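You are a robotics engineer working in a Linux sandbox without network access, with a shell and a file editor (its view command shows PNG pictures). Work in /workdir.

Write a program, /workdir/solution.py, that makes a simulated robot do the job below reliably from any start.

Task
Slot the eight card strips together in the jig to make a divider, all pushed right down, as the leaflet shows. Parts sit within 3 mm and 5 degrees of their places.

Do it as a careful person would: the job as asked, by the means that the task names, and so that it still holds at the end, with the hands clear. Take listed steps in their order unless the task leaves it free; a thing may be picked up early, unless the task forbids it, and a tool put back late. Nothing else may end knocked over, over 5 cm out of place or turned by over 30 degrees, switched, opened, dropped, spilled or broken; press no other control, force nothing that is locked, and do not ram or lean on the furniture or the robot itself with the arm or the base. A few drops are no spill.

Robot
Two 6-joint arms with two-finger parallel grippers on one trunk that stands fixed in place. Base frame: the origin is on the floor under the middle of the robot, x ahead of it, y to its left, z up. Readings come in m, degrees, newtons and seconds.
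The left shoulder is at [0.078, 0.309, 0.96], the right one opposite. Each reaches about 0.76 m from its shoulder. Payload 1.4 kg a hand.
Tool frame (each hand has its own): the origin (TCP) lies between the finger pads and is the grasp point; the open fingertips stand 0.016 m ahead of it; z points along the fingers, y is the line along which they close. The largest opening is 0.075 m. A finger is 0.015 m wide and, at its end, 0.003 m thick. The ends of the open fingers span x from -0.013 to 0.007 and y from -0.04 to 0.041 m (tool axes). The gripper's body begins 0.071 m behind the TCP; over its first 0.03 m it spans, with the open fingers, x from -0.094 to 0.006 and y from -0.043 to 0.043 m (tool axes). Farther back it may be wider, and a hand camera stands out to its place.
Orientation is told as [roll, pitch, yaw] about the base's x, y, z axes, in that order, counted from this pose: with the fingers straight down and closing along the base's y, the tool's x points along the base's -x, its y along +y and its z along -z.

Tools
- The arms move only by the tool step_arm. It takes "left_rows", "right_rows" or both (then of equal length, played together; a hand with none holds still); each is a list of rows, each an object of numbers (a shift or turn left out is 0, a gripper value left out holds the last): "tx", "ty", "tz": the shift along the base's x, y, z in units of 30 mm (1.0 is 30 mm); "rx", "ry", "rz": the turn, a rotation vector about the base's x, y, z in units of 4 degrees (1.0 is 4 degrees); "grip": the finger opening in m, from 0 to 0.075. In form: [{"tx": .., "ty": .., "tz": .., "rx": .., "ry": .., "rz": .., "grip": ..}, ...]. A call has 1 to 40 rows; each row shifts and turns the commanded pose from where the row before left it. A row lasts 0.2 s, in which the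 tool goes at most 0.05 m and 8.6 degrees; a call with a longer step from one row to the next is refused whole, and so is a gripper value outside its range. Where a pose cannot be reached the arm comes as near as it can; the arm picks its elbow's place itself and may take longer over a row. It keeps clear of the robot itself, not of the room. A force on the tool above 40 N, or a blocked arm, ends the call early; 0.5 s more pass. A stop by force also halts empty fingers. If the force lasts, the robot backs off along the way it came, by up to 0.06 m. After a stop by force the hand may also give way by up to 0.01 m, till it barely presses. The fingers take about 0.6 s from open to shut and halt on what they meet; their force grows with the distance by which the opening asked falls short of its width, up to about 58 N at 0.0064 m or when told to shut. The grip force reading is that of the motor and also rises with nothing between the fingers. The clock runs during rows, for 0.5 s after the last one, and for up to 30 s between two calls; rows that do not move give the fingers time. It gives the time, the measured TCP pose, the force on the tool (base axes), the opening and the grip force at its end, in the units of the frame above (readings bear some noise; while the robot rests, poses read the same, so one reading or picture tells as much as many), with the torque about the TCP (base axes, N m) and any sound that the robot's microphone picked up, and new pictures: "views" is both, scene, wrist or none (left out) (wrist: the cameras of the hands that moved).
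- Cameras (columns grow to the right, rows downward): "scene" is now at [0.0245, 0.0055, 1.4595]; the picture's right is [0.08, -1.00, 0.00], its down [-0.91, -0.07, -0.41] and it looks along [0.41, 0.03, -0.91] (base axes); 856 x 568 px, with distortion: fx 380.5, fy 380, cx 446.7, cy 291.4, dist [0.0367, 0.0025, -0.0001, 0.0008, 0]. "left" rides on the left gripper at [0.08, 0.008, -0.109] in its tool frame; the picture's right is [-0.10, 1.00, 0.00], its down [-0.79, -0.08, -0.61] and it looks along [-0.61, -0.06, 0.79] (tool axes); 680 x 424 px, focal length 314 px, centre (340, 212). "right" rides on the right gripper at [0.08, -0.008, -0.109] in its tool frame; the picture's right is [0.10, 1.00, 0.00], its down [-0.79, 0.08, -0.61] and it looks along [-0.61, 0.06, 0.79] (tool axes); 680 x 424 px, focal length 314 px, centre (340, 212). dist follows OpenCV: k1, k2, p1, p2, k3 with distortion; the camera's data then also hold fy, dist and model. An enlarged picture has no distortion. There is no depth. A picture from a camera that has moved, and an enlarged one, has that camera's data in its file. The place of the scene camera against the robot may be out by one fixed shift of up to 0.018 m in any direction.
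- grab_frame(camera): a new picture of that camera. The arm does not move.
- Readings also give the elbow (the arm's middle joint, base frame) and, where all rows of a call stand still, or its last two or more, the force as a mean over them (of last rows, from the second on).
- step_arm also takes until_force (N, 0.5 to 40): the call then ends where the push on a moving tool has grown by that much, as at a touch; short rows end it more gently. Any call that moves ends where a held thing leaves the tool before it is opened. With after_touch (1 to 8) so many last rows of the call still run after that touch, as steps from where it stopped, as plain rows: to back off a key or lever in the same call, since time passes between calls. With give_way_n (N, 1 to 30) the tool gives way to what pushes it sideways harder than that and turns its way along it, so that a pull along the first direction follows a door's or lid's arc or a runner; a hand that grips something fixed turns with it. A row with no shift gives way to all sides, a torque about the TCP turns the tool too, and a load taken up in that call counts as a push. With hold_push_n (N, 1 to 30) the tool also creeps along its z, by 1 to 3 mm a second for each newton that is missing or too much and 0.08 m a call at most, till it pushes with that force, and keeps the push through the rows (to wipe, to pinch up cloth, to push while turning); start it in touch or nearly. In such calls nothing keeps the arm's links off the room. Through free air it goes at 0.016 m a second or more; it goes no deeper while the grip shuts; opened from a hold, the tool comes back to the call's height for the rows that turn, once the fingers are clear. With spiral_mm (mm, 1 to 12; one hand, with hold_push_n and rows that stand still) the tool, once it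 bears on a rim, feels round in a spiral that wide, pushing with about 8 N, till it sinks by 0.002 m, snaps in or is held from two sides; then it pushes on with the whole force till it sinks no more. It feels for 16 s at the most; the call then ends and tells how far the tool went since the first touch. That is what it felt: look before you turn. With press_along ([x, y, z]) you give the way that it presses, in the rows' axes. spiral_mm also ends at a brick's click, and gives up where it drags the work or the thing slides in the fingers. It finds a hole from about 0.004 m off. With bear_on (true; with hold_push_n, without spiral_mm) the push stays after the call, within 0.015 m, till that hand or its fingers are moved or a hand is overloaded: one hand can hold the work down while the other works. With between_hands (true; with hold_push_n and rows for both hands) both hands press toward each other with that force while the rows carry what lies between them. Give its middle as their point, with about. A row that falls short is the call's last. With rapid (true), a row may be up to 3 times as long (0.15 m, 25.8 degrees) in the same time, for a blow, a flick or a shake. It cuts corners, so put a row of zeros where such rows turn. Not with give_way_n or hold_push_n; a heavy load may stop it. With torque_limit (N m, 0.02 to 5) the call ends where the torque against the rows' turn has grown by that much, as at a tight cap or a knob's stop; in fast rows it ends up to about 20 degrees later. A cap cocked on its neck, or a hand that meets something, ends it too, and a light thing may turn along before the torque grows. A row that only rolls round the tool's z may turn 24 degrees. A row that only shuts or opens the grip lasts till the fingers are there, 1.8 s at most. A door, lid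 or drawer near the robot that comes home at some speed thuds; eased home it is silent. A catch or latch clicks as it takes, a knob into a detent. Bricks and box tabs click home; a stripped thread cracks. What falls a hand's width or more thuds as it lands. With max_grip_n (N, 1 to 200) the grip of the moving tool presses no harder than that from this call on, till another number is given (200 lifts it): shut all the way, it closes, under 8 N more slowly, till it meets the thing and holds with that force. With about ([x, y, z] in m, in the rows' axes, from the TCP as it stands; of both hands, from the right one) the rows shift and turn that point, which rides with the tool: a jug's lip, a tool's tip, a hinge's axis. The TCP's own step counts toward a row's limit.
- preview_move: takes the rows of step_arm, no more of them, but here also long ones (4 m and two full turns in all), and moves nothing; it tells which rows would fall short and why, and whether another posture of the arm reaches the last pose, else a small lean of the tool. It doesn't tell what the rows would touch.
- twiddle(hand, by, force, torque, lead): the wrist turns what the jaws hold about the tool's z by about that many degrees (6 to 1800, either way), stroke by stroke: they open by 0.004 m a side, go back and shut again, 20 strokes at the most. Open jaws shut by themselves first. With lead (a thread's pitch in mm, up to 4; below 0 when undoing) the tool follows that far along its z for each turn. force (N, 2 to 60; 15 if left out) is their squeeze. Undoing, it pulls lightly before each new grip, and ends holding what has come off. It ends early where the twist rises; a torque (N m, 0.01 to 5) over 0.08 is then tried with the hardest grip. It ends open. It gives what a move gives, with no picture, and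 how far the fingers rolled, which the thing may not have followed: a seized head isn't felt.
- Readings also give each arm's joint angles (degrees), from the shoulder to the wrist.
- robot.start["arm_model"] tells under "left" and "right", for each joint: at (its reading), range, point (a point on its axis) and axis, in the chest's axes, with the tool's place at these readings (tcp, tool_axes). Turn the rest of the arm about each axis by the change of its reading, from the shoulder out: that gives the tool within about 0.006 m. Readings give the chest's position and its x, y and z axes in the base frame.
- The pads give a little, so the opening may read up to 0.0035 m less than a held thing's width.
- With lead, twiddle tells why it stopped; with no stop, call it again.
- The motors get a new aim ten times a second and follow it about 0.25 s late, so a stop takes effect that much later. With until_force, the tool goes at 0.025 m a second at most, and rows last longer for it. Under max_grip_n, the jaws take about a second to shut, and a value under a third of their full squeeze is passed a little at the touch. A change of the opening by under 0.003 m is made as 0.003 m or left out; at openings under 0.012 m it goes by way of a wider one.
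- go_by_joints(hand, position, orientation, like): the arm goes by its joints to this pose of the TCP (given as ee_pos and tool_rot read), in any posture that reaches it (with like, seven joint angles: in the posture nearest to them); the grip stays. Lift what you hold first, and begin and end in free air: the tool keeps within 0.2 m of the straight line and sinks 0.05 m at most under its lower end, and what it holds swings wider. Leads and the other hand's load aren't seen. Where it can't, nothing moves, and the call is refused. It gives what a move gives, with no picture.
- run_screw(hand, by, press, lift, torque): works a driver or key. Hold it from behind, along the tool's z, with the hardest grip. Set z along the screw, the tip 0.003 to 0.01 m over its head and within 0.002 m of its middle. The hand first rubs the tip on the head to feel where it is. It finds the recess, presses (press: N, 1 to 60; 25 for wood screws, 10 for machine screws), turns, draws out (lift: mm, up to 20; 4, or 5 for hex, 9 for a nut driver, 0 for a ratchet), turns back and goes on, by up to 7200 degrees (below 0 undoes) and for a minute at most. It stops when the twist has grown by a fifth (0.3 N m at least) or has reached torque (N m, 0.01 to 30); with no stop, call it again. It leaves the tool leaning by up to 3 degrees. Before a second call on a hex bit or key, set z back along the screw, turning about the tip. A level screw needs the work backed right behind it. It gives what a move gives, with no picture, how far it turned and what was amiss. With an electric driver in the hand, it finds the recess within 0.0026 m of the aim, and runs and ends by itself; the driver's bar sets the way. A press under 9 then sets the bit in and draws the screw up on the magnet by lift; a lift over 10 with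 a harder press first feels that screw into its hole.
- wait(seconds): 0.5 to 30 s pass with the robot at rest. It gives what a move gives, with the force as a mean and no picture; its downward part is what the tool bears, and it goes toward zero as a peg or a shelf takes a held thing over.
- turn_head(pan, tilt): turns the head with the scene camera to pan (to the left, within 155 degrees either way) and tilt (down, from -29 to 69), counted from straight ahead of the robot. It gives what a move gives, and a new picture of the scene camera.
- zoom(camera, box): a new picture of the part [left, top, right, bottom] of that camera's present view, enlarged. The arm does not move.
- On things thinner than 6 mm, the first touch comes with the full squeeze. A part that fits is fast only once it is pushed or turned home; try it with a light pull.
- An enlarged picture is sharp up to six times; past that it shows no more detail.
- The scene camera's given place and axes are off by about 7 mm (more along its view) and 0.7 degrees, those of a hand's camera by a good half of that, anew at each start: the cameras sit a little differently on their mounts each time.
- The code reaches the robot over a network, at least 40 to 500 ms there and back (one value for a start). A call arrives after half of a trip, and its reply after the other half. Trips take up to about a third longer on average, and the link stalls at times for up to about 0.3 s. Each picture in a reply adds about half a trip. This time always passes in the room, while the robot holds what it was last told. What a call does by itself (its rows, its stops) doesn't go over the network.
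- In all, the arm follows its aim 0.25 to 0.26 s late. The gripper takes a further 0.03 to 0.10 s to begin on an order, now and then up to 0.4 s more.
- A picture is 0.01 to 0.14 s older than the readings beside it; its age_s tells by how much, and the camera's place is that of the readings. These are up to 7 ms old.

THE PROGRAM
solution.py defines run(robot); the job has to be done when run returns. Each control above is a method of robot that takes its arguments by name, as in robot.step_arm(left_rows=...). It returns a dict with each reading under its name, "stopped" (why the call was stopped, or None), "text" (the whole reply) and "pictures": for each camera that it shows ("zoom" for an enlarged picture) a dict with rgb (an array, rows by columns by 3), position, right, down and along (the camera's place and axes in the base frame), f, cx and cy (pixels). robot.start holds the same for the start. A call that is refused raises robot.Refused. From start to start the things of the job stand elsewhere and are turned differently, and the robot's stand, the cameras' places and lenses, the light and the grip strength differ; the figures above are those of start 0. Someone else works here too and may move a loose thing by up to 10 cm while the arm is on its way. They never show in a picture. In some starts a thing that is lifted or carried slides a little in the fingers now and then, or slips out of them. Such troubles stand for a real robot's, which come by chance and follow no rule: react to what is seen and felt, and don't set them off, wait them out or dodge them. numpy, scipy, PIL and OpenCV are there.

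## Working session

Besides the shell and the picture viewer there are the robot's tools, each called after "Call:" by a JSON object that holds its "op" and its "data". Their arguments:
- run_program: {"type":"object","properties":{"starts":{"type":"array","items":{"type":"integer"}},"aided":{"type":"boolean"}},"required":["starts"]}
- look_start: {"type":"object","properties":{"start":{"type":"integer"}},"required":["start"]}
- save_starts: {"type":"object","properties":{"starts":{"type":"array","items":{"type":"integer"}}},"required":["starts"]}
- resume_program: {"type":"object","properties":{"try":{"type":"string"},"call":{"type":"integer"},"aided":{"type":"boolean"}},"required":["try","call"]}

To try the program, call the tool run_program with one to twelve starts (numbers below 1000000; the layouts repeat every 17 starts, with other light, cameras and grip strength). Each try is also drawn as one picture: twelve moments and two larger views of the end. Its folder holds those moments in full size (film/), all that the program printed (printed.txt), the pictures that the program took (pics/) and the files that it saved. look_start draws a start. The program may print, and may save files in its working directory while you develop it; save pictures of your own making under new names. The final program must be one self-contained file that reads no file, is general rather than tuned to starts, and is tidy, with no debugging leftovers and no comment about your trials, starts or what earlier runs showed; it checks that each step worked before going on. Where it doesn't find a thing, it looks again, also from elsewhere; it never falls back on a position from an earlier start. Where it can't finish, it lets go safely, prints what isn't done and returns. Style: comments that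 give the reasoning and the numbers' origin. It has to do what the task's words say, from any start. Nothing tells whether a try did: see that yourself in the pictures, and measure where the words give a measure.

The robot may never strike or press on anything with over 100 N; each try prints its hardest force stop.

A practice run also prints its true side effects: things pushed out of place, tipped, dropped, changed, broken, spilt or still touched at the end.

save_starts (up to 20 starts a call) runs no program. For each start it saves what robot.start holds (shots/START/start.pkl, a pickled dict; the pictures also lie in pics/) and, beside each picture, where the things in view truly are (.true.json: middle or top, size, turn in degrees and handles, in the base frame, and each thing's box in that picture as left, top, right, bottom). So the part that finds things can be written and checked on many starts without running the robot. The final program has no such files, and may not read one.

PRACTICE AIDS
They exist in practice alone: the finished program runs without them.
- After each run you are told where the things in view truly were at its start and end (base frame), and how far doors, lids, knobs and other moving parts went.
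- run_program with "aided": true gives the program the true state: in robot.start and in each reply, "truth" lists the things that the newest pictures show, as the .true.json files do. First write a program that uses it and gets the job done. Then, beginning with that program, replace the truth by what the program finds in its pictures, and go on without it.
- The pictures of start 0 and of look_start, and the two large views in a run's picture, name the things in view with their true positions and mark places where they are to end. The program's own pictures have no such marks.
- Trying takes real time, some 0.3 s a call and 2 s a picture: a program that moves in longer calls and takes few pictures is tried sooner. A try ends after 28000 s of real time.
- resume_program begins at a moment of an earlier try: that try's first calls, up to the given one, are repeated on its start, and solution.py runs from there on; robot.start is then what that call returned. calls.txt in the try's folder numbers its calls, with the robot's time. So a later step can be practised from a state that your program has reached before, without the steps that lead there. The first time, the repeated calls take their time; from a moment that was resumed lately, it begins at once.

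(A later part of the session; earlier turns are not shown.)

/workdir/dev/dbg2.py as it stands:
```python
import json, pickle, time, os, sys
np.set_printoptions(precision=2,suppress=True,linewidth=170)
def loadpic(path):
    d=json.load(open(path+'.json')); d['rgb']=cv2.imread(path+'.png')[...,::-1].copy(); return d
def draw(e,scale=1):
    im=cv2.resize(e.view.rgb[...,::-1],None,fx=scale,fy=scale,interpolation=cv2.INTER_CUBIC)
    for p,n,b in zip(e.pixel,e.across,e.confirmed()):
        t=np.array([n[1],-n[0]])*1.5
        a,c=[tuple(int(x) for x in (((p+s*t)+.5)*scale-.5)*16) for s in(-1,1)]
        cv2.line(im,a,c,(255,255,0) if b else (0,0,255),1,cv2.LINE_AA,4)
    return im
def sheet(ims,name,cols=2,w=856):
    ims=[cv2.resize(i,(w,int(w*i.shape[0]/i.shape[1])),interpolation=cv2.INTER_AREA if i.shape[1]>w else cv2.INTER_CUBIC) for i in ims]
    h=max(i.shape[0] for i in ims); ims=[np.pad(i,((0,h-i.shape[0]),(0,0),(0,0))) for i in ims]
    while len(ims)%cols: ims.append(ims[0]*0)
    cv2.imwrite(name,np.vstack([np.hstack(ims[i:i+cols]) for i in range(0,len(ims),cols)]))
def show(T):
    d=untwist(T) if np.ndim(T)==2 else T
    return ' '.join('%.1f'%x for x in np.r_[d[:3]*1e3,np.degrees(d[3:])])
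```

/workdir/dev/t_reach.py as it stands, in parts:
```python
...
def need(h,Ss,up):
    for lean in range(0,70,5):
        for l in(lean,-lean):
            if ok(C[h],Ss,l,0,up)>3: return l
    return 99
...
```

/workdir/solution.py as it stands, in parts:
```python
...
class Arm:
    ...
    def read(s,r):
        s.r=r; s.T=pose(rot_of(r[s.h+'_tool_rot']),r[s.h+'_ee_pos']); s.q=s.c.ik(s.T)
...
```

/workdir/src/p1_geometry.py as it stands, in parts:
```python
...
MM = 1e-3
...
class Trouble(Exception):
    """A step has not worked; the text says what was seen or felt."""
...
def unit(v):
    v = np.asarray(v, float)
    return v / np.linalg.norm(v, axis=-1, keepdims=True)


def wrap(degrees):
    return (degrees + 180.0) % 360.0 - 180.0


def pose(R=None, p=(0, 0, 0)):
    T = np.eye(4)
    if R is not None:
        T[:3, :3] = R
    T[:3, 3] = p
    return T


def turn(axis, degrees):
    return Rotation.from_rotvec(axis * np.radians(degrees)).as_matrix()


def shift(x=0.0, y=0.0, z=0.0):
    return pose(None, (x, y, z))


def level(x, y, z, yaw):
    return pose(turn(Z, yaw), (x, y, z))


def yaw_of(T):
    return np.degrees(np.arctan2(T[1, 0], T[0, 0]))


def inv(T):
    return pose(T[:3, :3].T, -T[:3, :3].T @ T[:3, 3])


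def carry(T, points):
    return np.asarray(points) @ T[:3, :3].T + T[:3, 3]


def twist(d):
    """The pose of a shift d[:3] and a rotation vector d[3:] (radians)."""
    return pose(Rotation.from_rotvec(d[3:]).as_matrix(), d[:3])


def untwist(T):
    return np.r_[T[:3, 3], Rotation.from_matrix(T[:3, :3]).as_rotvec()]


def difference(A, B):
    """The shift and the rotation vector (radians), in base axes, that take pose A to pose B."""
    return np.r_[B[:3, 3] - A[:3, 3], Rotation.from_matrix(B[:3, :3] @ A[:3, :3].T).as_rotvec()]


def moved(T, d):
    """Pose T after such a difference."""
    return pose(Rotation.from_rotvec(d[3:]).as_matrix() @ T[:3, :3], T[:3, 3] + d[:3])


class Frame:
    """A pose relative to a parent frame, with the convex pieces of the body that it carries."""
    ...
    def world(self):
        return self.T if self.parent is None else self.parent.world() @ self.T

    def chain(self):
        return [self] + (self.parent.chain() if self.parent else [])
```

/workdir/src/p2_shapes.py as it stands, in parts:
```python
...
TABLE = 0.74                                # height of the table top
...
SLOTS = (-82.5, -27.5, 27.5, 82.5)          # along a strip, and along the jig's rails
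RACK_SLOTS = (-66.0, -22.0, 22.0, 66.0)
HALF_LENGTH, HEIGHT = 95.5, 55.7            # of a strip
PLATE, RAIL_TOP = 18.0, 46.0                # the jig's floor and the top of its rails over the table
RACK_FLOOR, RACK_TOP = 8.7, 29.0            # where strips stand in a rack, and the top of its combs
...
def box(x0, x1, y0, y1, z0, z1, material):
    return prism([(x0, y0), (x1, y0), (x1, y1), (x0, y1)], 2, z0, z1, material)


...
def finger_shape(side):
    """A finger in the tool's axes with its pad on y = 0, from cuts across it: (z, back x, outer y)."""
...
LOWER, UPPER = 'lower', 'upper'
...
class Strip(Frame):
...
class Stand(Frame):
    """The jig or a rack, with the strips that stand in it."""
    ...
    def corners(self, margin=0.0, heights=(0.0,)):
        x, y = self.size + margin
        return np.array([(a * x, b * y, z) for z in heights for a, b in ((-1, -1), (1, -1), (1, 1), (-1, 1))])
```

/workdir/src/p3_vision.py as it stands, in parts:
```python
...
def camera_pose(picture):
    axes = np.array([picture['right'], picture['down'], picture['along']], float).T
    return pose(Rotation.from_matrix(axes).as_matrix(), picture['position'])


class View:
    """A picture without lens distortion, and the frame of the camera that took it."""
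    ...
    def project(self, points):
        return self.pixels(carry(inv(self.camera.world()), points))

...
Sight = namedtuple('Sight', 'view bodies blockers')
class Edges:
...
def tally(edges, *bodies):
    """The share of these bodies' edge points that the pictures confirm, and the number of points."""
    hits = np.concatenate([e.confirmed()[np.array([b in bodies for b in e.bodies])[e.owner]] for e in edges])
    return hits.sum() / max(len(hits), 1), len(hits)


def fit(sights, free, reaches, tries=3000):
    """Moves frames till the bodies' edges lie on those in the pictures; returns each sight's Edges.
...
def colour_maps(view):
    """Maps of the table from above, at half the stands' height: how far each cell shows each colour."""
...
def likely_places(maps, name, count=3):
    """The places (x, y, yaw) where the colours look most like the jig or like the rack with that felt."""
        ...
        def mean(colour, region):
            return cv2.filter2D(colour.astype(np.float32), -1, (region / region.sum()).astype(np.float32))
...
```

```bash
cd /workdir && cat > src/p4_arm.py <<'E'
# ---------------------------------------------------------------------------------------------------
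# The arms
# ---------------------------------------------------------------------------------------------------

DOWN = np.diag([-1.0, 1.0, -1.0])   # the tool's axes with the fingers straight down, closing along y
JOINTS = [0, 1, 3, 4, 5, 6]         # of the seven listed joints, one stands still


class Chain:
    """Kinematics of an arm: a swivel, three parallel pitch joints, then the wrist's yaw and roll."""

    def __init__(self, model, chest):
        self.q0 = np.array(model['at'])[JOINTS]
        self.lo, self.hi = np.array(model['range'], float)[JOINTS].T
        self.lo[2] = 20.0           # a straighter elbow hardly reaches farther and sags badly
        self.point = P = np.array(model['point'])[JOINTS] + chest
        self.axis = A = unit(np.array(model['axis'])[JOINTS])
        R = Rotation.from_matrix(np.array(model['tool_axes']).T).as_matrix()
        self.T0 = pose(R, np.array(model['tcp']) + chest)
        # In its upright plane the arm is three links: upper arm, forearm, and on to where yaw and roll cross.
        out = np.cross(A[1], Z)
        wrist = P[5] + A[5] * ((P[4] - P[5]) @ A[5])
        flat = np.array([[(p - P[0]) @ out, p[2]] for p in (P[1], P[2], P[3], wrist)])
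        links = np.diff(flat, axis=0)
        self.shoulder, self.length = flat[0], np.linalg.norm(links, axis=1)
        self.bend = np.degrees(np.arctan2(links[:, 0], links[:, 1])) - np.cumsum(self.q0[1:4])
        self.wrist = R.T @ (wrist - self.T0[:3, 3])
        self.signs = np.sign([A[0, 2], 1, 1, 1, A[4] @ out, A[5] @ R[:, 2]])
        self.zero = np.zeros(6)
        self.zero = wrap(self.q0 - self.ik(self.T0))

    def links(self, q):
        """How each joint's link has moved from the model's posture."""
        T, result = np.eye(4), []
        for R, p in zip(Rotation.from_rotvec(self.axis * (q - self.q0)[:, None], degrees=True).as_matrix(), self.point):
            T = T @ pose(R, p - R @ p)
            result.append(T)
        return result

    def fk(self, q):
        return self.links(q)[-1] @ self.T0

    def ik(self, T):
        """The joint angles for tool poses (..., 4, 4); NaN where the arm is too short."""
        R, z = T[..., :3, :3], T[..., :3, 2]
        wrist = T[..., :3, 3] + R @ self.wrist
        dx, dy = wrist[..., 0] - self.point[0, 0], wrist[..., 1] - self.point[0, 1]
        swivel = np.arctan2(dy, dx)
        c, s = np.cos(swivel), np.sin(swivel)
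        side = np.stack([-s, c, 0 * c], -1)
        hand = np.arctan2(z[..., 0] * c + z[..., 1] * s, z[..., 2]) % (2 * np.pi)
        a, b, h = self.length
        out = np.hypot(dx, dy) - self.shoulder[0] - h * np.sin(hand)
        up = wrist[..., 2] - self.shoulder[1] - h * np.cos(hand)
        with np.errstate(invalid='ignore'):
            elbow = np.arccos((out * out + up * up - a * a - b * b) / (2 * a * b))
        upper = np.arctan2(out, up) - np.arctan2(b * np.sin(elbow), a + b * np.cos(elbow))
        pitch = np.diff(np.degrees(np.stack([upper, upper + elbow, hand], -1)) - self.bend, prepend=0)
        yaw = np.arcsin(np.clip((z * side).sum(-1), -1, 1))
        roll = np.arctan2((R[..., :, 0] * side).sum(-1), (R[..., :, 1] * side).sum(-1))
        q = np.concatenate([np.degrees(swivel)[..., None], pitch, np.degrees(np.stack([yaw, roll], -1))], -1)
        return wrap(q * self.signs + self.zero)


class Arm:
    """An arm that is told true poses of its tool, as the cameras see them.

    The true pose is taken to be that of the read joint angles plus an offset each, plus one shift for the
    head camera's misplacement. These nine errors are fitted to the sightings, near and recent ones first.
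    """

    def __init__(self, robot, name):
        self.robot, self.name = robot, name
        self.chain = Chain(robot.start['arm_model'][name], np.array(robot.start['chest position']))
        self.errors, self.sightings = np.zeros(9), []
        # A joint comes to rest this far short of its aim going up, and going down; refined from each move.
        self.play = np.array([0.4, 1.2, 1.2, 1.0, 0.7, 0.7]) * [[1], [-1]]
        self.tool, self.held = Frame(np.eye(4)), None
        self.fingers = [Frame(np.eye(4), self.tool, finger_shape(side)) for side in (-1, 1)]
        self.palm = Frame(np.eye(4), self.tool, [box(-94, 6, -45, 45, -100, -52, 'finger')])
        self.note(robot.start)
        self.command, self.lost_command = self.read, False
        self.camera = Frame(inv(self.read) @ camera_pose(robot.start['pictures'][name]), self.tool)

    def note(self, reply):
        """Takes in the readings of a reply."""
        R = Rotation.from_euler('xyz', reply[self.name + '_tool_rot'], degrees=True).as_matrix() @ DOWN
        self.read = pose(R, reply[self.name + '_ee_pos'])
        self.q, self.force = self.chain.ik(self.read), np.array(reply[self.name + '_wrist_force'])
        self.opening = reply[self.name + '_grip_width']
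        self.tool.T = self.true_pose(self.q)
        for side, finger in zip((-1, 1), self.fingers):
            finger.T = shift(y=side * max(self.opening, 2 * MM) / 2)

    # --- True and read poses

    def true_pose(self, q):
        return shift(*self.errors[6:]) @ self.chain.fk(q + self.errors[:6])

    def joints(self, T):
        return self.chain.ik(shift(*-self.errors[6:]) @ T) - self.errors[:6]

    def margin(self, T):
        """Degrees that the tightest joint has left at true poses (..., 4, 4)."""
        q = self.joints(T)
        return np.nan_to_num(np.minimum(q - self.chain.lo, self.chain.hi - q).min(-1), nan=-90.0)

    def record_sighting(self):
        """Learns from the tool's frame as a fit has just left it."""
        here = self.true_pose(self.q)
        slopes = np.c_[np.array([difference(here, self.true_pose(self.q + 0.1 * e)) / 0.1 for e in np.eye(6)]).T, np.eye(6, 3)]
        self.sightings.append((self.q, slopes, difference(here, self.tool.T) + slopes @ self.errors))
        self.calibrate(self.q)

    def calibrate(self, q):
        """Fits the errors for postures near q. Unseen, they are some 2 degrees a joint and 15 mm."""
        H, g = np.diag(1 / np.r_[[2.0] * 6, [15 * MM] * 3] ** 2), np.zeros(9)
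        for age, (there, slopes, seen) in enumerate(reversed(self.sightings)):
            sd = np.r_[[MM] * 3, [np.radians(0.2)] * 3] * (0.15 + 0.7 * min(age, 2) + np.linalg.norm(q - there) / 20)
            H, g = H + slopes.T @ (slopes / sd[:, None] ** 2), g + slopes.T @ (seen / sd ** 2)
        self.errors = np.linalg.solve(H, g)
        self.tool.T = self.true_pose(self.q)

    def outline(self):
        """Rough boxes round the forearm, the wrist and the hand's camera: what the arm hides from the head."""
        links = self.chain.links(self.q + self.errors[:6])
        elbow, wrist = (carry(links[j], self.chain.point[j]) + self.errors[6:] for j in (2, 3))
        bodies = [Frame(np.eye(4), self.tool, [box(-94, 10, -48, 48, -105, -52, 'finger'), box(-80, -8, -36, 36, -205, -100, 'finger'),
                                               box(0, 100, -26, 26, -135, -92, 'finger')])]
        for a, b in ((elbow, wrist), (wrist, carry(self.tool.T, (-0.044, 0, -0.166)))):
            along, across = unit(b - a), links[2][:3, :3] @ self.chain.axis[2]
            length = np.linalg.norm(b - a) / MM
            bodies.append(Frame(pose(np.c_[along, across, np.cross(along, across)], a), None, [box(-35, length + 35, -42, 42, -38, 38, 'finger')]))
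        return bodies

    # --- Paths, as lists of joint angles

    def straight(self, A, B, step=0.025):
        """Joint angles along the line between two true poses, without the first."""
        d = difference(A, B)
        n = int(max(1, np.ceil(np.linalg.norm(d[:3]) / step), np.ceil(np.degrees(np.linalg.norm(d[3:])) / 5)))
        poses = np.array([moved(A, d * k / n) for k in range(1, n + 1)])
        q = self.joints(poses)
        if not ((q > self.chain.lo - [0, 0, 8, 0, 0, 0]) & (q < self.chain.hi)).all():
            raise Trouble(f'the {self.name} arm cannot reach along its way')
        return list(q)

    def curved(self, qa, qb):
        """Joint angles that change evenly from qa to qb, in steps well within a row's limits."""
        n = int(np.ceil(max(abs(qb - qa) @ [0.6, 0.6, 0.6, 0.5, 0.5, 0.5] / 3.5, 1)))
        return [qa + (qb - qa) * k / n for k in range(1, n + 1)]

    def within_reach(self, T):
        """Pose T, drawn towards the shoulder as far as the joints need."""
        inward = unit((self.chain.point[0] - T[:3, 3]) * [1, 1, 0])
        poses = np.array([shift(*inward * d) @ T for d in np.arange(0, 0.2, 0.005)])
        return poses[np.minimum(self.margin(poses), 5).argmax()]

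    # --- Moves

    def send(self, rows, **options):
        """Plays rows, 40 a call. A stop by force or by a lost strip is a Trouble."""
        for first in range(0, len(rows), 40):
            reply = self.robot.step_arm(**{self.name + '_rows': rows[first:first + 40]}, **options)
            self.note(reply)
            if reply['stopped']:
                # The robot drops the rest of its aim and aims at about where it stands.
                self.command, self.lost_command = self.read, True
                raise Trouble(f'the {self.name} arm was stopped: {reply["stopped"]}')

    def follow(self, path, touching=False, opening=None):
        """Goes through joint angles, aiming each joint ahead by its play, and takes that lead off at the end,
        since a joint that is left loaded creeps on. In free air the rest of the miss refines the play."""
        start, Q = self.q, np.array([self.q] + list(path))
        way = np.clip(np.diff(Q, axis=0) * len(path) / 0.12, -1, 1)
        middle, half = self.play.mean(0), (self.play[0] - self.play[1]) / 2
        aims = [Q[0] + half * way[0]] + list(Q[1:] + half * way)
        rows = []
        for q in aims + [aims[-1]] * 3 + [Q[-1]]:
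            aim = self.chain.fk(q + middle)
            d = difference(self.command, aim) / np.r_[[0.03] * 3, [np.radians(4)] * 3]
            parts = int(np.ceil(max(np.linalg.norm(d[:3]) / 1.6, np.linalg.norm(d[3:]) / 2.1, 1)))
            rows += [dict(zip(('tx', 'ty', 'tz', 'rx', 'ry', 'rz'), (d / parts).tolist())) for _ in range(parts)]
            self.command = aim
        if opening is not None:
            rows[0]['grip'] = opening
        self.send(rows)
        if not touching:
            short = aims[-1] + middle - self.q
            for j in np.flatnonzero((abs(self.q - start) > 0.25) & (abs(way[-1]) == 1)):
                side = int(way[-1, j] < 0)
                gains = (1.0, 1.0) if self.lost_command else (0.6, 0.2)
                self.play[[side, 1 - side], j] += np.array(gains) * (short[j] - self.play[side, j])
            self.lost_command = False

    def line(self, goal, step=0.025, **options):
        self.follow(self.straight(self.tool.T, goal, step), **options)

    def travel(self, goal, opening=None):
        """Goes to a pose by way of places 5 cm over the start and the goal and nearer the robot, which keeps
        a carried strip clear of the stands and of the leaflet behind them."""
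        def via(T):
            return self.within_reach(shift(x=-0.03, z=np.clip(TABLE + 0.2 - T[2, 3], 0, 0.05)) @ T)
        path = self.straight(self.tool.T, via(self.tool.T))
        q = self.joints(via(goal))
        self.calibrate(q)
        path += self.curved(path[-1], self.joints(via(goal))) + self.straight(via(goal), goal)
        self.follow(path, opening=opening)

    def park(self):
        """Out at the side and high, where the arm hides nothing from the head and is out of the other's way."""
        goal = pose(DOWN, (0.25, 0.43 * np.sign(self.chain.point[0, 1]), 1.0))
        if np.linalg.norm(self.tool.T[:3, 3] - goal[:3, 3]) > 0.05:
            self.travel(goal)

    def grip(self, opening):
        self.send([{'grip': opening}, {'tx': 0.0}, {'tx': 0.0}])


E
cat > src/p5_job.py <<'E'
# ---------------------------------------------------------------------------------------------------
# The job
# ---------------------------------------------------------------------------------------------------

HALF_TURN = level(0, 0, 0, 180)     # strips and stands look the same turned end for end
OPEN = 0.036                        # the fingers still fit between the neighbours, 44 mm away in a rack
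ENTRY = {LOWER: (RAIL_TOP - PLATE) * MM, UPPER: HEIGHT * MM}    # over its seat, a strip first meets something


def grip_pose(lean, offset):
    """The tool in a strip's frame: 8 mm under its upper edge, so that 20 mm of the pads hold it, and leaning
    along the strip towards the camera's side. Upright fingers stand 8 mm off the middle between two slots."""
    return pose(turn(Y, -lean) @ DOWN, np.array([-offset - 8 * (1 - lean / 35), 0, HEIGHT - 8]) * MM)


# Leaning lengthens the reach; past 45 degrees the camera would come down on the strips. A grip between the
# outer slots lengthens it too, but pushes the strip in lopsidedly.
GRIPS = np.array([grip_pose(lean, offset) for lean, offset in product(range(0, 46, 5), (0, 55))])
GRIP_COSTS = np.array([(lean / 25) ** 2 + offset / 25 for lean, offset in product(range(0, 46, 5), (0, 55))])


def reach_costs(arm, places, rise):
    """For strips at places (..., 4, 4): how hard each grip is there and lifted by rise, from either end (..., 2, grips)."""
    tools = places[..., None, None, :, :] @ np.array([np.eye(4), HALF_TURN])[:, None] @ GRIPS
    margin = np.minimum(arm.margin(tools), arm.margin(shift(z=rise) @ tools))
    roll = np.nan_to_num(arm.joints(tools)[..., 5])
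    return np.where(margin < 1.5, np.inf, (np.maximum(10 - margin, 0) / 4) ** 2 + 0.3 * (roll / 90) ** 2)


def seat(kind, slot):
    """A strip's place in the jig's frame."""
    return level(0, slot * MM, PLATE * MM, 0) if kind == LOWER else level(slot * MM, 0, PLATE * MM, 90)


def ends(T):
    """The lower corners of a strip at pose T."""
    return carry(T, [(-HALF_LENGTH * MM, 0, 0), (HALF_LENGTH * MM, 0, 0)])


class Job:
    def __init__(self, robot):
        self.robot = robot
        self.arms = [Arm(robot, 'left'), Arm(robot, 'right')]
        self.head = self.overview = None
        self.stands = {}

    # --- Looking

    def zoom(self, stand):
        """The head's enlarged view of a stand and of what may hang over it."""
        pixels = self.overview.project(carry(stand.T, stand.corners(0.012, (0.0, 0.12))))
        lo, hi = np.maximum(pixels.min(0), 0), np.minimum(pixels.max(0), self.overview.size)
        return View(self.robot.zoom(camera='scene', box=[int(v) for v in (*lo, *hi)])['pictures']['zoom'], self.head)

    def survey(self):
        for arm in self.arms:
            arm.park()
        picture = self.robot.turn_head(pan=0, tilt=58)['pictures']['scene']
        self.head = Frame(camera_pose(picture))
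        self.overview = View(picture, self.head)
        maps = colour_maps(self.overview)
        sights = []
        for name in ('jig', 'blue', 'grey'):
            x, y, yaw = likely_places(maps, name, 1)[0]
            results = []
            for quarter in (0,) if name == 'jig' else (0, 90):
                stand = Stand(name, level(x, y, TABLE, yaw + quarter))
                if name != 'jig':
                    stand.strips = [Strip(LOWER if name == 'blue' else UPPER, shift(0, k * MM, RACK_FLOOR * MM), stand) for k in RACK_SLOTS]
                edges = fit([Sight(self.overview, stand.bodies(), ())], {stand: (15, 15, 10, 0.3, 0.3, 6)}, (20, 8, 4))
                results.append((tally(edges, *stand.bodies())[0], stand))
            stand = self.stands[name] = max(results, key=lambda r: r[0])[1]
            sights.append(Sight(self.zoom(stand), stand.bodies(), ()))
            fit(sights[-1:], {stand: (3, 3, 8, 0.7, 0.7, 1)}, (20, 8, 4))
        # The stands' fitted feet span the table's plane; the head camera is put right by that.
        feet = np.vstack([carry(s.T, s.corners()) for s in self.stands.values()])
        middle = feet.mean(0)
        normal = np.linalg.svd(feet - middle)[2][2]
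        righting = shift(*middle[:2], TABLE) @ twist(np.r_[0, 0, 0, np.cross(normal * np.sign(normal[2]), Z)]) @ shift(*-middle)
        self.head.T = righting @ self.head.T
        for stand in self.stands.values():
            T = righting @ stand.T
            stand.T = level(*T[:2, 3], TABLE, yaw_of(T))
        edges = fit(sights, {self.head: (3, 3, 3, 0.3, 0.3, 0.3), **{s: (3, 3, 0, 0, 0, 0.5) for s in self.stands.values()}}, (12, 8, 4), 0)
        note('survey', edges, self)

    def look(self, arm, stand, loose=(), far=False):
        """Finds the stand in the head's view, the tool against it in the hand's view, and a held strip in both."""
        picture = self.robot.grab_frame(camera=arm.name)['pictures'][arm.name]
        hand, head = View(picture, arm.camera), self.zoom(stand)
        before = (arm.tool.T, stand.T, arm.held.T if arm.held else None)
        carried = arm.fingers + ([arm.held] if arm.held else [])
        others = [s for s in self.stands.values() if s is not stand]
        if not arm.sightings:
            fit([Sight(hand, arm.fingers, [arm.palm])], {arm.camera: (3, 3, 3, 0.4, 0.4, 0.4)}, (24, 8, 4))
        fit([Sight(head, stand.bodies(), carried + arm.outline())], {stand: (4, 4, 0, 0, 0, 1.5)}, (30, 8))
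        doubt = (14, 14, 14, 3, 3, 3) if not arm.sightings else (6, 6, 6, 1.5, 1.5, 1.5) if far else (2, 2, 2, 0.5, 0.5, 0.5)
        fit([Sight(hand, stand.bodies(), carried + [arm.palm])], {arm.tool: doubt}, (90 if not arm.sightings else 50 if far else 20, 12, 4))
        free = {stand: (1, 1, 0, 0, 0, 0.3), arm.tool: (2, 2, 2, 0.5, 0.5, 0.5), **{s: (1.5, 0.5, 1, 1, 0.5, 0.3) for s in loose}}
        if arm.held:
            fit([Sight(head, [arm.held], arm.fingers + stand.bodies() + arm.outline())], {arm.held: (3, 0.5, 3, 0.7, 2.5, 0.5)}, (40, 8))
            free[arm.held] = (1.5, 0.5, 1.5, 0.7, 1, 0.5)
        if len(arm.sightings) < 3:
            free[arm.camera] = (1, 1, 1, 0.2, 0.2, 0.2)
        bodies = stand.bodies() + carried
        edges = fit([Sight(hand, bodies, [arm.palm] + others), Sight(head, bodies, arm.outline() + others)], free, (6, 4), 0)
        note('look', edges, arm, stand, before)
        arm.record_sighting()
        return edges

    # --- Moving exactly

    def settle(self, arm, goal, tolerance=0.8 * MM):
        """Steps towards a pose till points a strip's end away from the tool are within tolerance sideways."""
        for _ in range(4):
            arm.line(goal)
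            d = difference(goal, arm.tool.T)
            if np.linalg.norm(d[:2]) + abs(d[5]) * HALF_LENGTH * MM < tolerance and abs(d[2]) < 2.5 * MM:
                break
        note('settle', d, _)

    def pick(self, arm, rack, strip, end, grip):
        def goal(rise):
            return shift(z=rise) @ strip.world() @ end @ grip
        arm.travel(arm.within_reach(goal(0.06 if arm.sightings else 0.085)), OPEN)
        self.look(arm, rack, far=True)
        arm.line(arm.within_reach(goal(0.03)))
        self.look(arm, rack, [strip])
        self.settle(arm, goal(0), 1.2 * MM)
        self.look(arm, rack, [strip])
        if np.linalg.norm(difference(arm.tool.T, goal(0))[:3]) > 2 * MM:
            self.settle(arm, goal(0), 1.2 * MM)
        arm.grip(0.0)
        note('gripped', arm)
        # The pads draw the strip into their middle plane; in that plane it stays where it stood.
        d = untwist(inv(grip) @ inv(end) @ inv(strip.world()) @ arm.tool.T) * [1, 0, 1, 0, 1, 0]
        rack.strips.remove(strip)
        strip.parent, strip.T, arm.held = arm.tool, inv(grip @ twist(d)), strip
        arm.line(shift(z=0.035) @ arm.tool.T, 0.01, touching=True)
        note('lifted', arm)

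    def insert(self, arm, place):
        jig, strip = self.stands['jig'], arm.held
        entry = ENTRY[strip.kind]

        def goal(rise):
            return shift(z=rise) @ jig.T @ place @ inv(strip.T)
        arm.travel(arm.within_reach(goal(HEIGHT * MM + 0.022)))
        self.look(arm, jig, far=True)
        for _ in range(3):
            self.settle(arm, goal(entry + 0.007))
            self.look(arm, jig)
            miss = ends(inv(jig.T @ place) @ strip.world()) - ends(np.eye(4))
            note('miss', miss)
            if abs(miss[:, :2]).max() < 1.0 * MM:
                break
        for rise in np.r_[np.arange(entry - 0.004, 0.003, -0.009), 0, -0.003, -0.006]:
            arm.line(goal(rise), 0.004, touching=True)
            note('down', rise, ends(inv(jig.T @ place) @ strip.world()) - ends(np.eye(4)), arm)
        self.look(arm, jig)
        note('miss', ends(inv(jig.T @ place) @ strip.world()) - ends(np.eye(4)))
        arm.line(arm.tool.T, touching=True)
        arm.grip(0.02)
        strip.parent, strip.T, arm.held = jig, place.copy(), None
        jig.strips.append(strip)
        arm.line(shift(z=0.035) @ arm.tool.T, 0.015)
        self.look(arm, jig, [strip])
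        note('miss', ends(inv(place) @ strip.T) - ends(np.eye(4)))

    def run(self):
        self.survey()
        jig = self.stands['jig']
        for arm, rack, kind in zip(self.arms, (self.stands['blue'], self.stands['grey']), (LOWER, UPPER)):
            slots = sorted(SLOTS, key=lambda s: -np.linalg.norm((jig.T @ seat(kind, s))[:2, 3] - arm.chain.point[0, :2]))
            for slot in slots:
                there = reach_costs(arm, jig.T @ seat(kind, slot), ENTRY[kind] + 0.01)
                here = reach_costs(arm, np.array([s.world() for s in rack.strips]), 0.035)
                costs = here[:, :, None] + there + GRIP_COSTS
                i, a, b, g = np.unravel_index(costs.argmin(), costs.shape)
                note('plan', kind, slot, i, a, b, g, costs.min())
                ends_ = (np.eye(4), HALF_TURN)
                self.pick(arm, rack, rack.strips[i], ends_[a], GRIPS[g])
                self.insert(arm, seat(kind, slot) @ ends_[b])
            arm.park()


def run(robot):
    Job(robot).run()
E
cat > dev/hook.py <<'E'


# ---- development hooks
exec(open('/workdir/dev/dbg2.py').read())
os.makedirs('fits',exist_ok=True)
LOG=open('log.txt','w',buffering=1); T0=time.time(); NLOOK=[0]; CALLS=[0,0.]
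def say(*a): print('[%d %.0f]'%tuple(CALLS),*a,file=LOG)
def mm(a): return str(np.round(np.array(a)*1e3,1).tolist()).replace(' ','')
def note(what,*a):
    if what=='survey':
        edges,job=a
        say('survey',[(n,mm(s.T[:2,3]),round(yaw_of(s.T),1),'%.2f %d'%tally(edges,*s.bodies())) for n,s in job.stands.items()],show(job.head.T))
        sheet([draw(e) for e in edges],'fits/survey%d.jpg'%CALLS[0],3,640)
    elif what=='look':
        edges,arm,stand,(Tt,Ts,Th)=a; NLOOK[0]+=1
        t=lambda *b:'/'.join('%.2f(%d)'%tally([e],*b) for e in edges)
        say('look',NLOOK[0],arm.name,stand.name,t(*stand.bodies()),'fing',t(*arm.fingers),'dtool',show(difference(Tt,arm.tool.T)),'| dstand',mm((stand.T-Ts)[:2,3]),'%.1f'%(yaw_of(stand.T)-yaw_of(Ts)),
            *(('| held',t(arm.held),show(inv(Th)@arm.held.T)) if arm.held else ()))
        sheet([draw(e) for e in edges],'fits/%03d.jpg'%NLOOK[0],2,856)
    elif what=='settle': say('settle',a[1]+1,show(a[0]))
    elif what in('gripped','lifted'): say(what,a[0].opening,a[0].force,'err',a[0].errors[:6],mm(a[0].errors[6:]))
    elif what=='miss': say('miss',mm(a[0]))
    elif what=='down': say('  down %.0f'%(a[0]*1e3),mm(a[1]),a[2].force)
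    else: say(what,*a)
class Spy:
    def __init__(s,r): s.r=r; s.start=r.start; s.Refused=r.Refused
    def __getattr__(s,n):
        def f(**k):
            out=getattr(s.r,n)(**k); CALLS[0]+=1; CALLS[1]=out.get('time',CALLS[1]) or CALLS[1]
            if out.get('stopped') or 'out of reach' in out['text'] or 'sound' in out['text'] or 'hear' in out['text']: say('!!',n,[l for l in out['text'].split('\n') if not l.startswith(('left_','right_','chest','head','time','right joints','left joints'))])
            return out
        return f
_run=run
def run(robot):
    try: _run(Spy(robot))
    finally: print('real %.0f s, calls %d, robot time %.0f'%(time.time()-T0,*CALLS))
E
cat > build.sh <<'E'
#!/bin/bash
cd /workdir
cat src/p1_geometry.py src/p2_shapes.py src/p3_vision.py src/p4_arm.py src/p5_job.py dev/hook.py > solution.py
python -m py_compile solution.py && echo built
E
chmod +x build.sh; ./build.sh; rm -f dev/store.pkl
```

```text
built
```

Call:
{"op": "run_program", "data": {"starts": [2], "aided": true}}

```text
start 2: the program crashed; ended at 62 s after 31 calls; force stops 0; side effects: dv low0 is still touched; picture: runs/009_start2/film.png
truly, at the start (base frame, m): divider jig middle [0.393, -0.027, 0.763], turned 91.0 degrees; divider strip middle [0.359, 0.28, 0.777], turned 5.0 degrees; divider strip middle [0.363, 0.236, 0.777], turned 5.0 degrees; divider strip middle [0.366, 0.192, 0.777], turned 5.0 degrees; divider strip middle [0.37, 0.148, 0.777], turned 5.0 degrees; divider strip middle [0.398, -0.284, 0.777], turned -26.0 degrees; divider strip middle [0.378, -0.323, 0.777], turned -26.0 degrees; divider strip middle [0.359, -0.363, 0.777], turned -26.0 degrees; divider strip middle [0.34, -0.402, 0.777], turned -26.0 degrees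; blue strip rack middle [0.365, 0.214, 0.754], turned -85.0 degrees; grey strip rack middle [0.369, -0.343, 0.754], turned -116.0 degrees; divider leaflet middle [0.654, 0.021, 0.873], turned -89.0 degrees
truly, at the end (base frame, m): divider jig middle [0.393, -0.027, 0.763], turned 91.0 degrees; divider strip middle [0.476, -0.027, 0.819], turned -90.0 degrees; divider strip middle [0.367, 0.192, 0.777], turned 5.0 degrees; divider strip middle [0.37, 0.148, 0.777], turned 5.0 degrees; divider strip middle [0.398, -0.284, 0.777], turned -26.0 degrees; divider strip middle [0.378, -0.323, 0.777], turned -26.0 degrees; divider strip middle [0.359, -0.363, 0.777], turned -26.0 degrees; divider strip middle [0.34, -0.402, 0.777], turned -26.0 degrees; divider leaflet middle [0.654, 0.021, 0.873], turned -89.0 degrees; blue strip rack middle [0.365, 0.214, 0.754], turned -85.0 degrees; grey strip rack middle [0.369, -0.343, 0.754], turned -116.0 degrees
real 89 s, calls 31, robot time 61
Traceback (most recent call last):
  File "solution.py", line 935, in run
    try: _run(Spy(robot))
         ~~~~^^^^^^^^^^^^
  File "solution.py", line 900, in run
    Job(robot).run()
    ~~~~~~~~~~~~~~^^
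  File "solution.py", line 895, in run
    self.insert(arm, seat(kind, slot) @ ends_[b])
    ~~~~~~~~~~~^^^^^^^^^^^^^^^^^^^^^^^^^^^^^^^^^^
  File "solution.py", line 863, in insert
    self.settle(arm, goal(entry + 0.007))
    ~~~~~~~~~~~^^^^^^^^^^^^^^^^^^^^^^^^^^
  File "solution.py", line 828, in settle
    arm.line(goal)
    ~~~~~~~~^^^^^^
  File "solution.py", line 690, in line
    self.follow(self.straight(self.tool.T, goal, step), **options)
                ~~~~~~~~~~~~~^^^^^^^^^^^^^^^^^^^^^^^^^
  File "solution.py", line 638, in straight
    raise Trouble(f'the {self.name} arm cannot reach along its way')
<run_path>.Trouble: the left arm cannot reach along its way
```

```bash
cd /workdir && cat runs/009_start2/log.txt; ls runs/009_start2/fits; wc -l solution.py src/*
```

```text
[7 15] survey [('jig', '[373.5,-18.3]', np.float64(91.2), '0.90 1012'), ('blue', '[344.0,222.6]', np.float64(5.2), '0.84 1367'), ('grey', '[350.9,-334.4]', np.float64(154.3), '0.73 1134')] 31.2 -2.1 1458.0 -108.8 108.8 -31.5
[7 15] plan lower -82.5 3 0 1 4 0.2507814085217764
[10 24] look 1 left blue 0.75(706)/0.84(1367) fing 0.71(110)/0.77(31) dtool -21.4 9.5 -2.1 -1.3 2.5 3.6 | dstand [0.0,-0.0] -0.0
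[13 27] look 2 left blue 0.82(661)/0.83(1276) fing 0.63(110)/0.00(16) dtool -0.1 0.2 -0.1 -0.3 -0.3 0.1 | dstand [-0.0,0.0] 0.0
[17 35] settle 4 0.2 -1.5 0.0 0.1 -0.1 -0.2
[19 35] look 3 left blue 0.79(638)/0.82(1179) fing 0.53(110)/0.13(15) dtool 0.4 -0.2 -0.1 0.0 -0.0 -0.2 | dstand [0.0,0.0] -0.0
[20 37] gripped 0.0012 [-0.6 -0.2  1.2] err [-1.93  0.17  0.99  1.   -1.39  1.77] [-11.3,5.4,2.2]
[21 40] lifted 0.0012 [1.4 0.7 0.1] err [-1.93  0.17  0.99  1.   -1.39  1.77] [-11.3,5.4,2.2]
[25 53] look 4 left jig 0.83(253)/0.89(905) fing 0.55(94)/0.00(0) dtool -12.6 2.3 -1.4 0.4 0.2 0.5 | dstand [-0.0,-0.0] 0.0 | held 0.72(57)/0.35(130) 0.2 -0.1 2.5 -0.3 1.0 -0.0
[29 61] settle 4 -1.7 -0.5 -4.7 0.4 0.5 -0.0
[31 61] look 5 left jig 0.85(245)/0.88(856) fing 0.53(93)/0.00(0) dtool 1.4 -4.3 3.9 -0.2 -0.7 -0.6 | dstand [-0.0,-0.0] 0.0 | held 0.74(53)/0.38(87) -2.7 0.2 0.6 0.2 -1.2 0.1
[31 61] miss [[1.8,0.8,33.3],[1.8,-1.1,36.4]]
001.jpg
002.jpg
003.jpg
004.jpg
005.jpg
survey7.jpg
  936 solution.py
  102 src/p1_geometry.py
  111 src/p2_shapes.py
  280 src/p3_vision.py
  219 src/p4_arm.py
  188 src/p5_job.py
 1836 total
```

View /workdir/runs/009_start2/film.png

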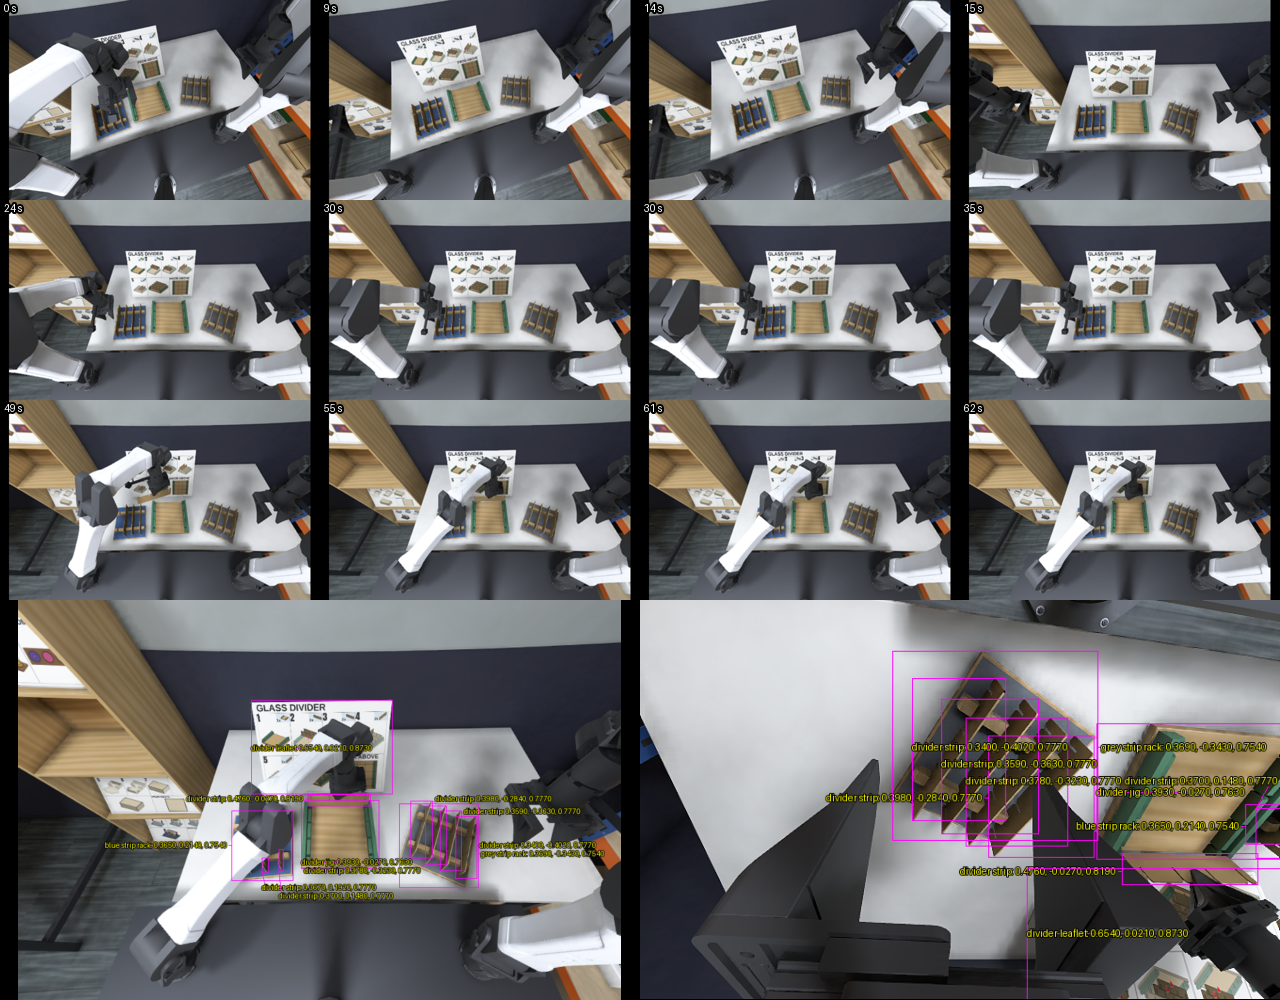

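```bash
cd /workdir && python - <<'E'
import cv2,numpy as np
ims=[cv2.imread(f'runs/009_start2/fits/00{i}.jpg') for i in(3,4,5)]
cv2.imwrite('view/m.png',np.vstack(ims))
print([i.shape for i in ims])
E
```

```text
[(569, 1712, 3), (569, 1712, 3), (569, 1712, 3)]
```

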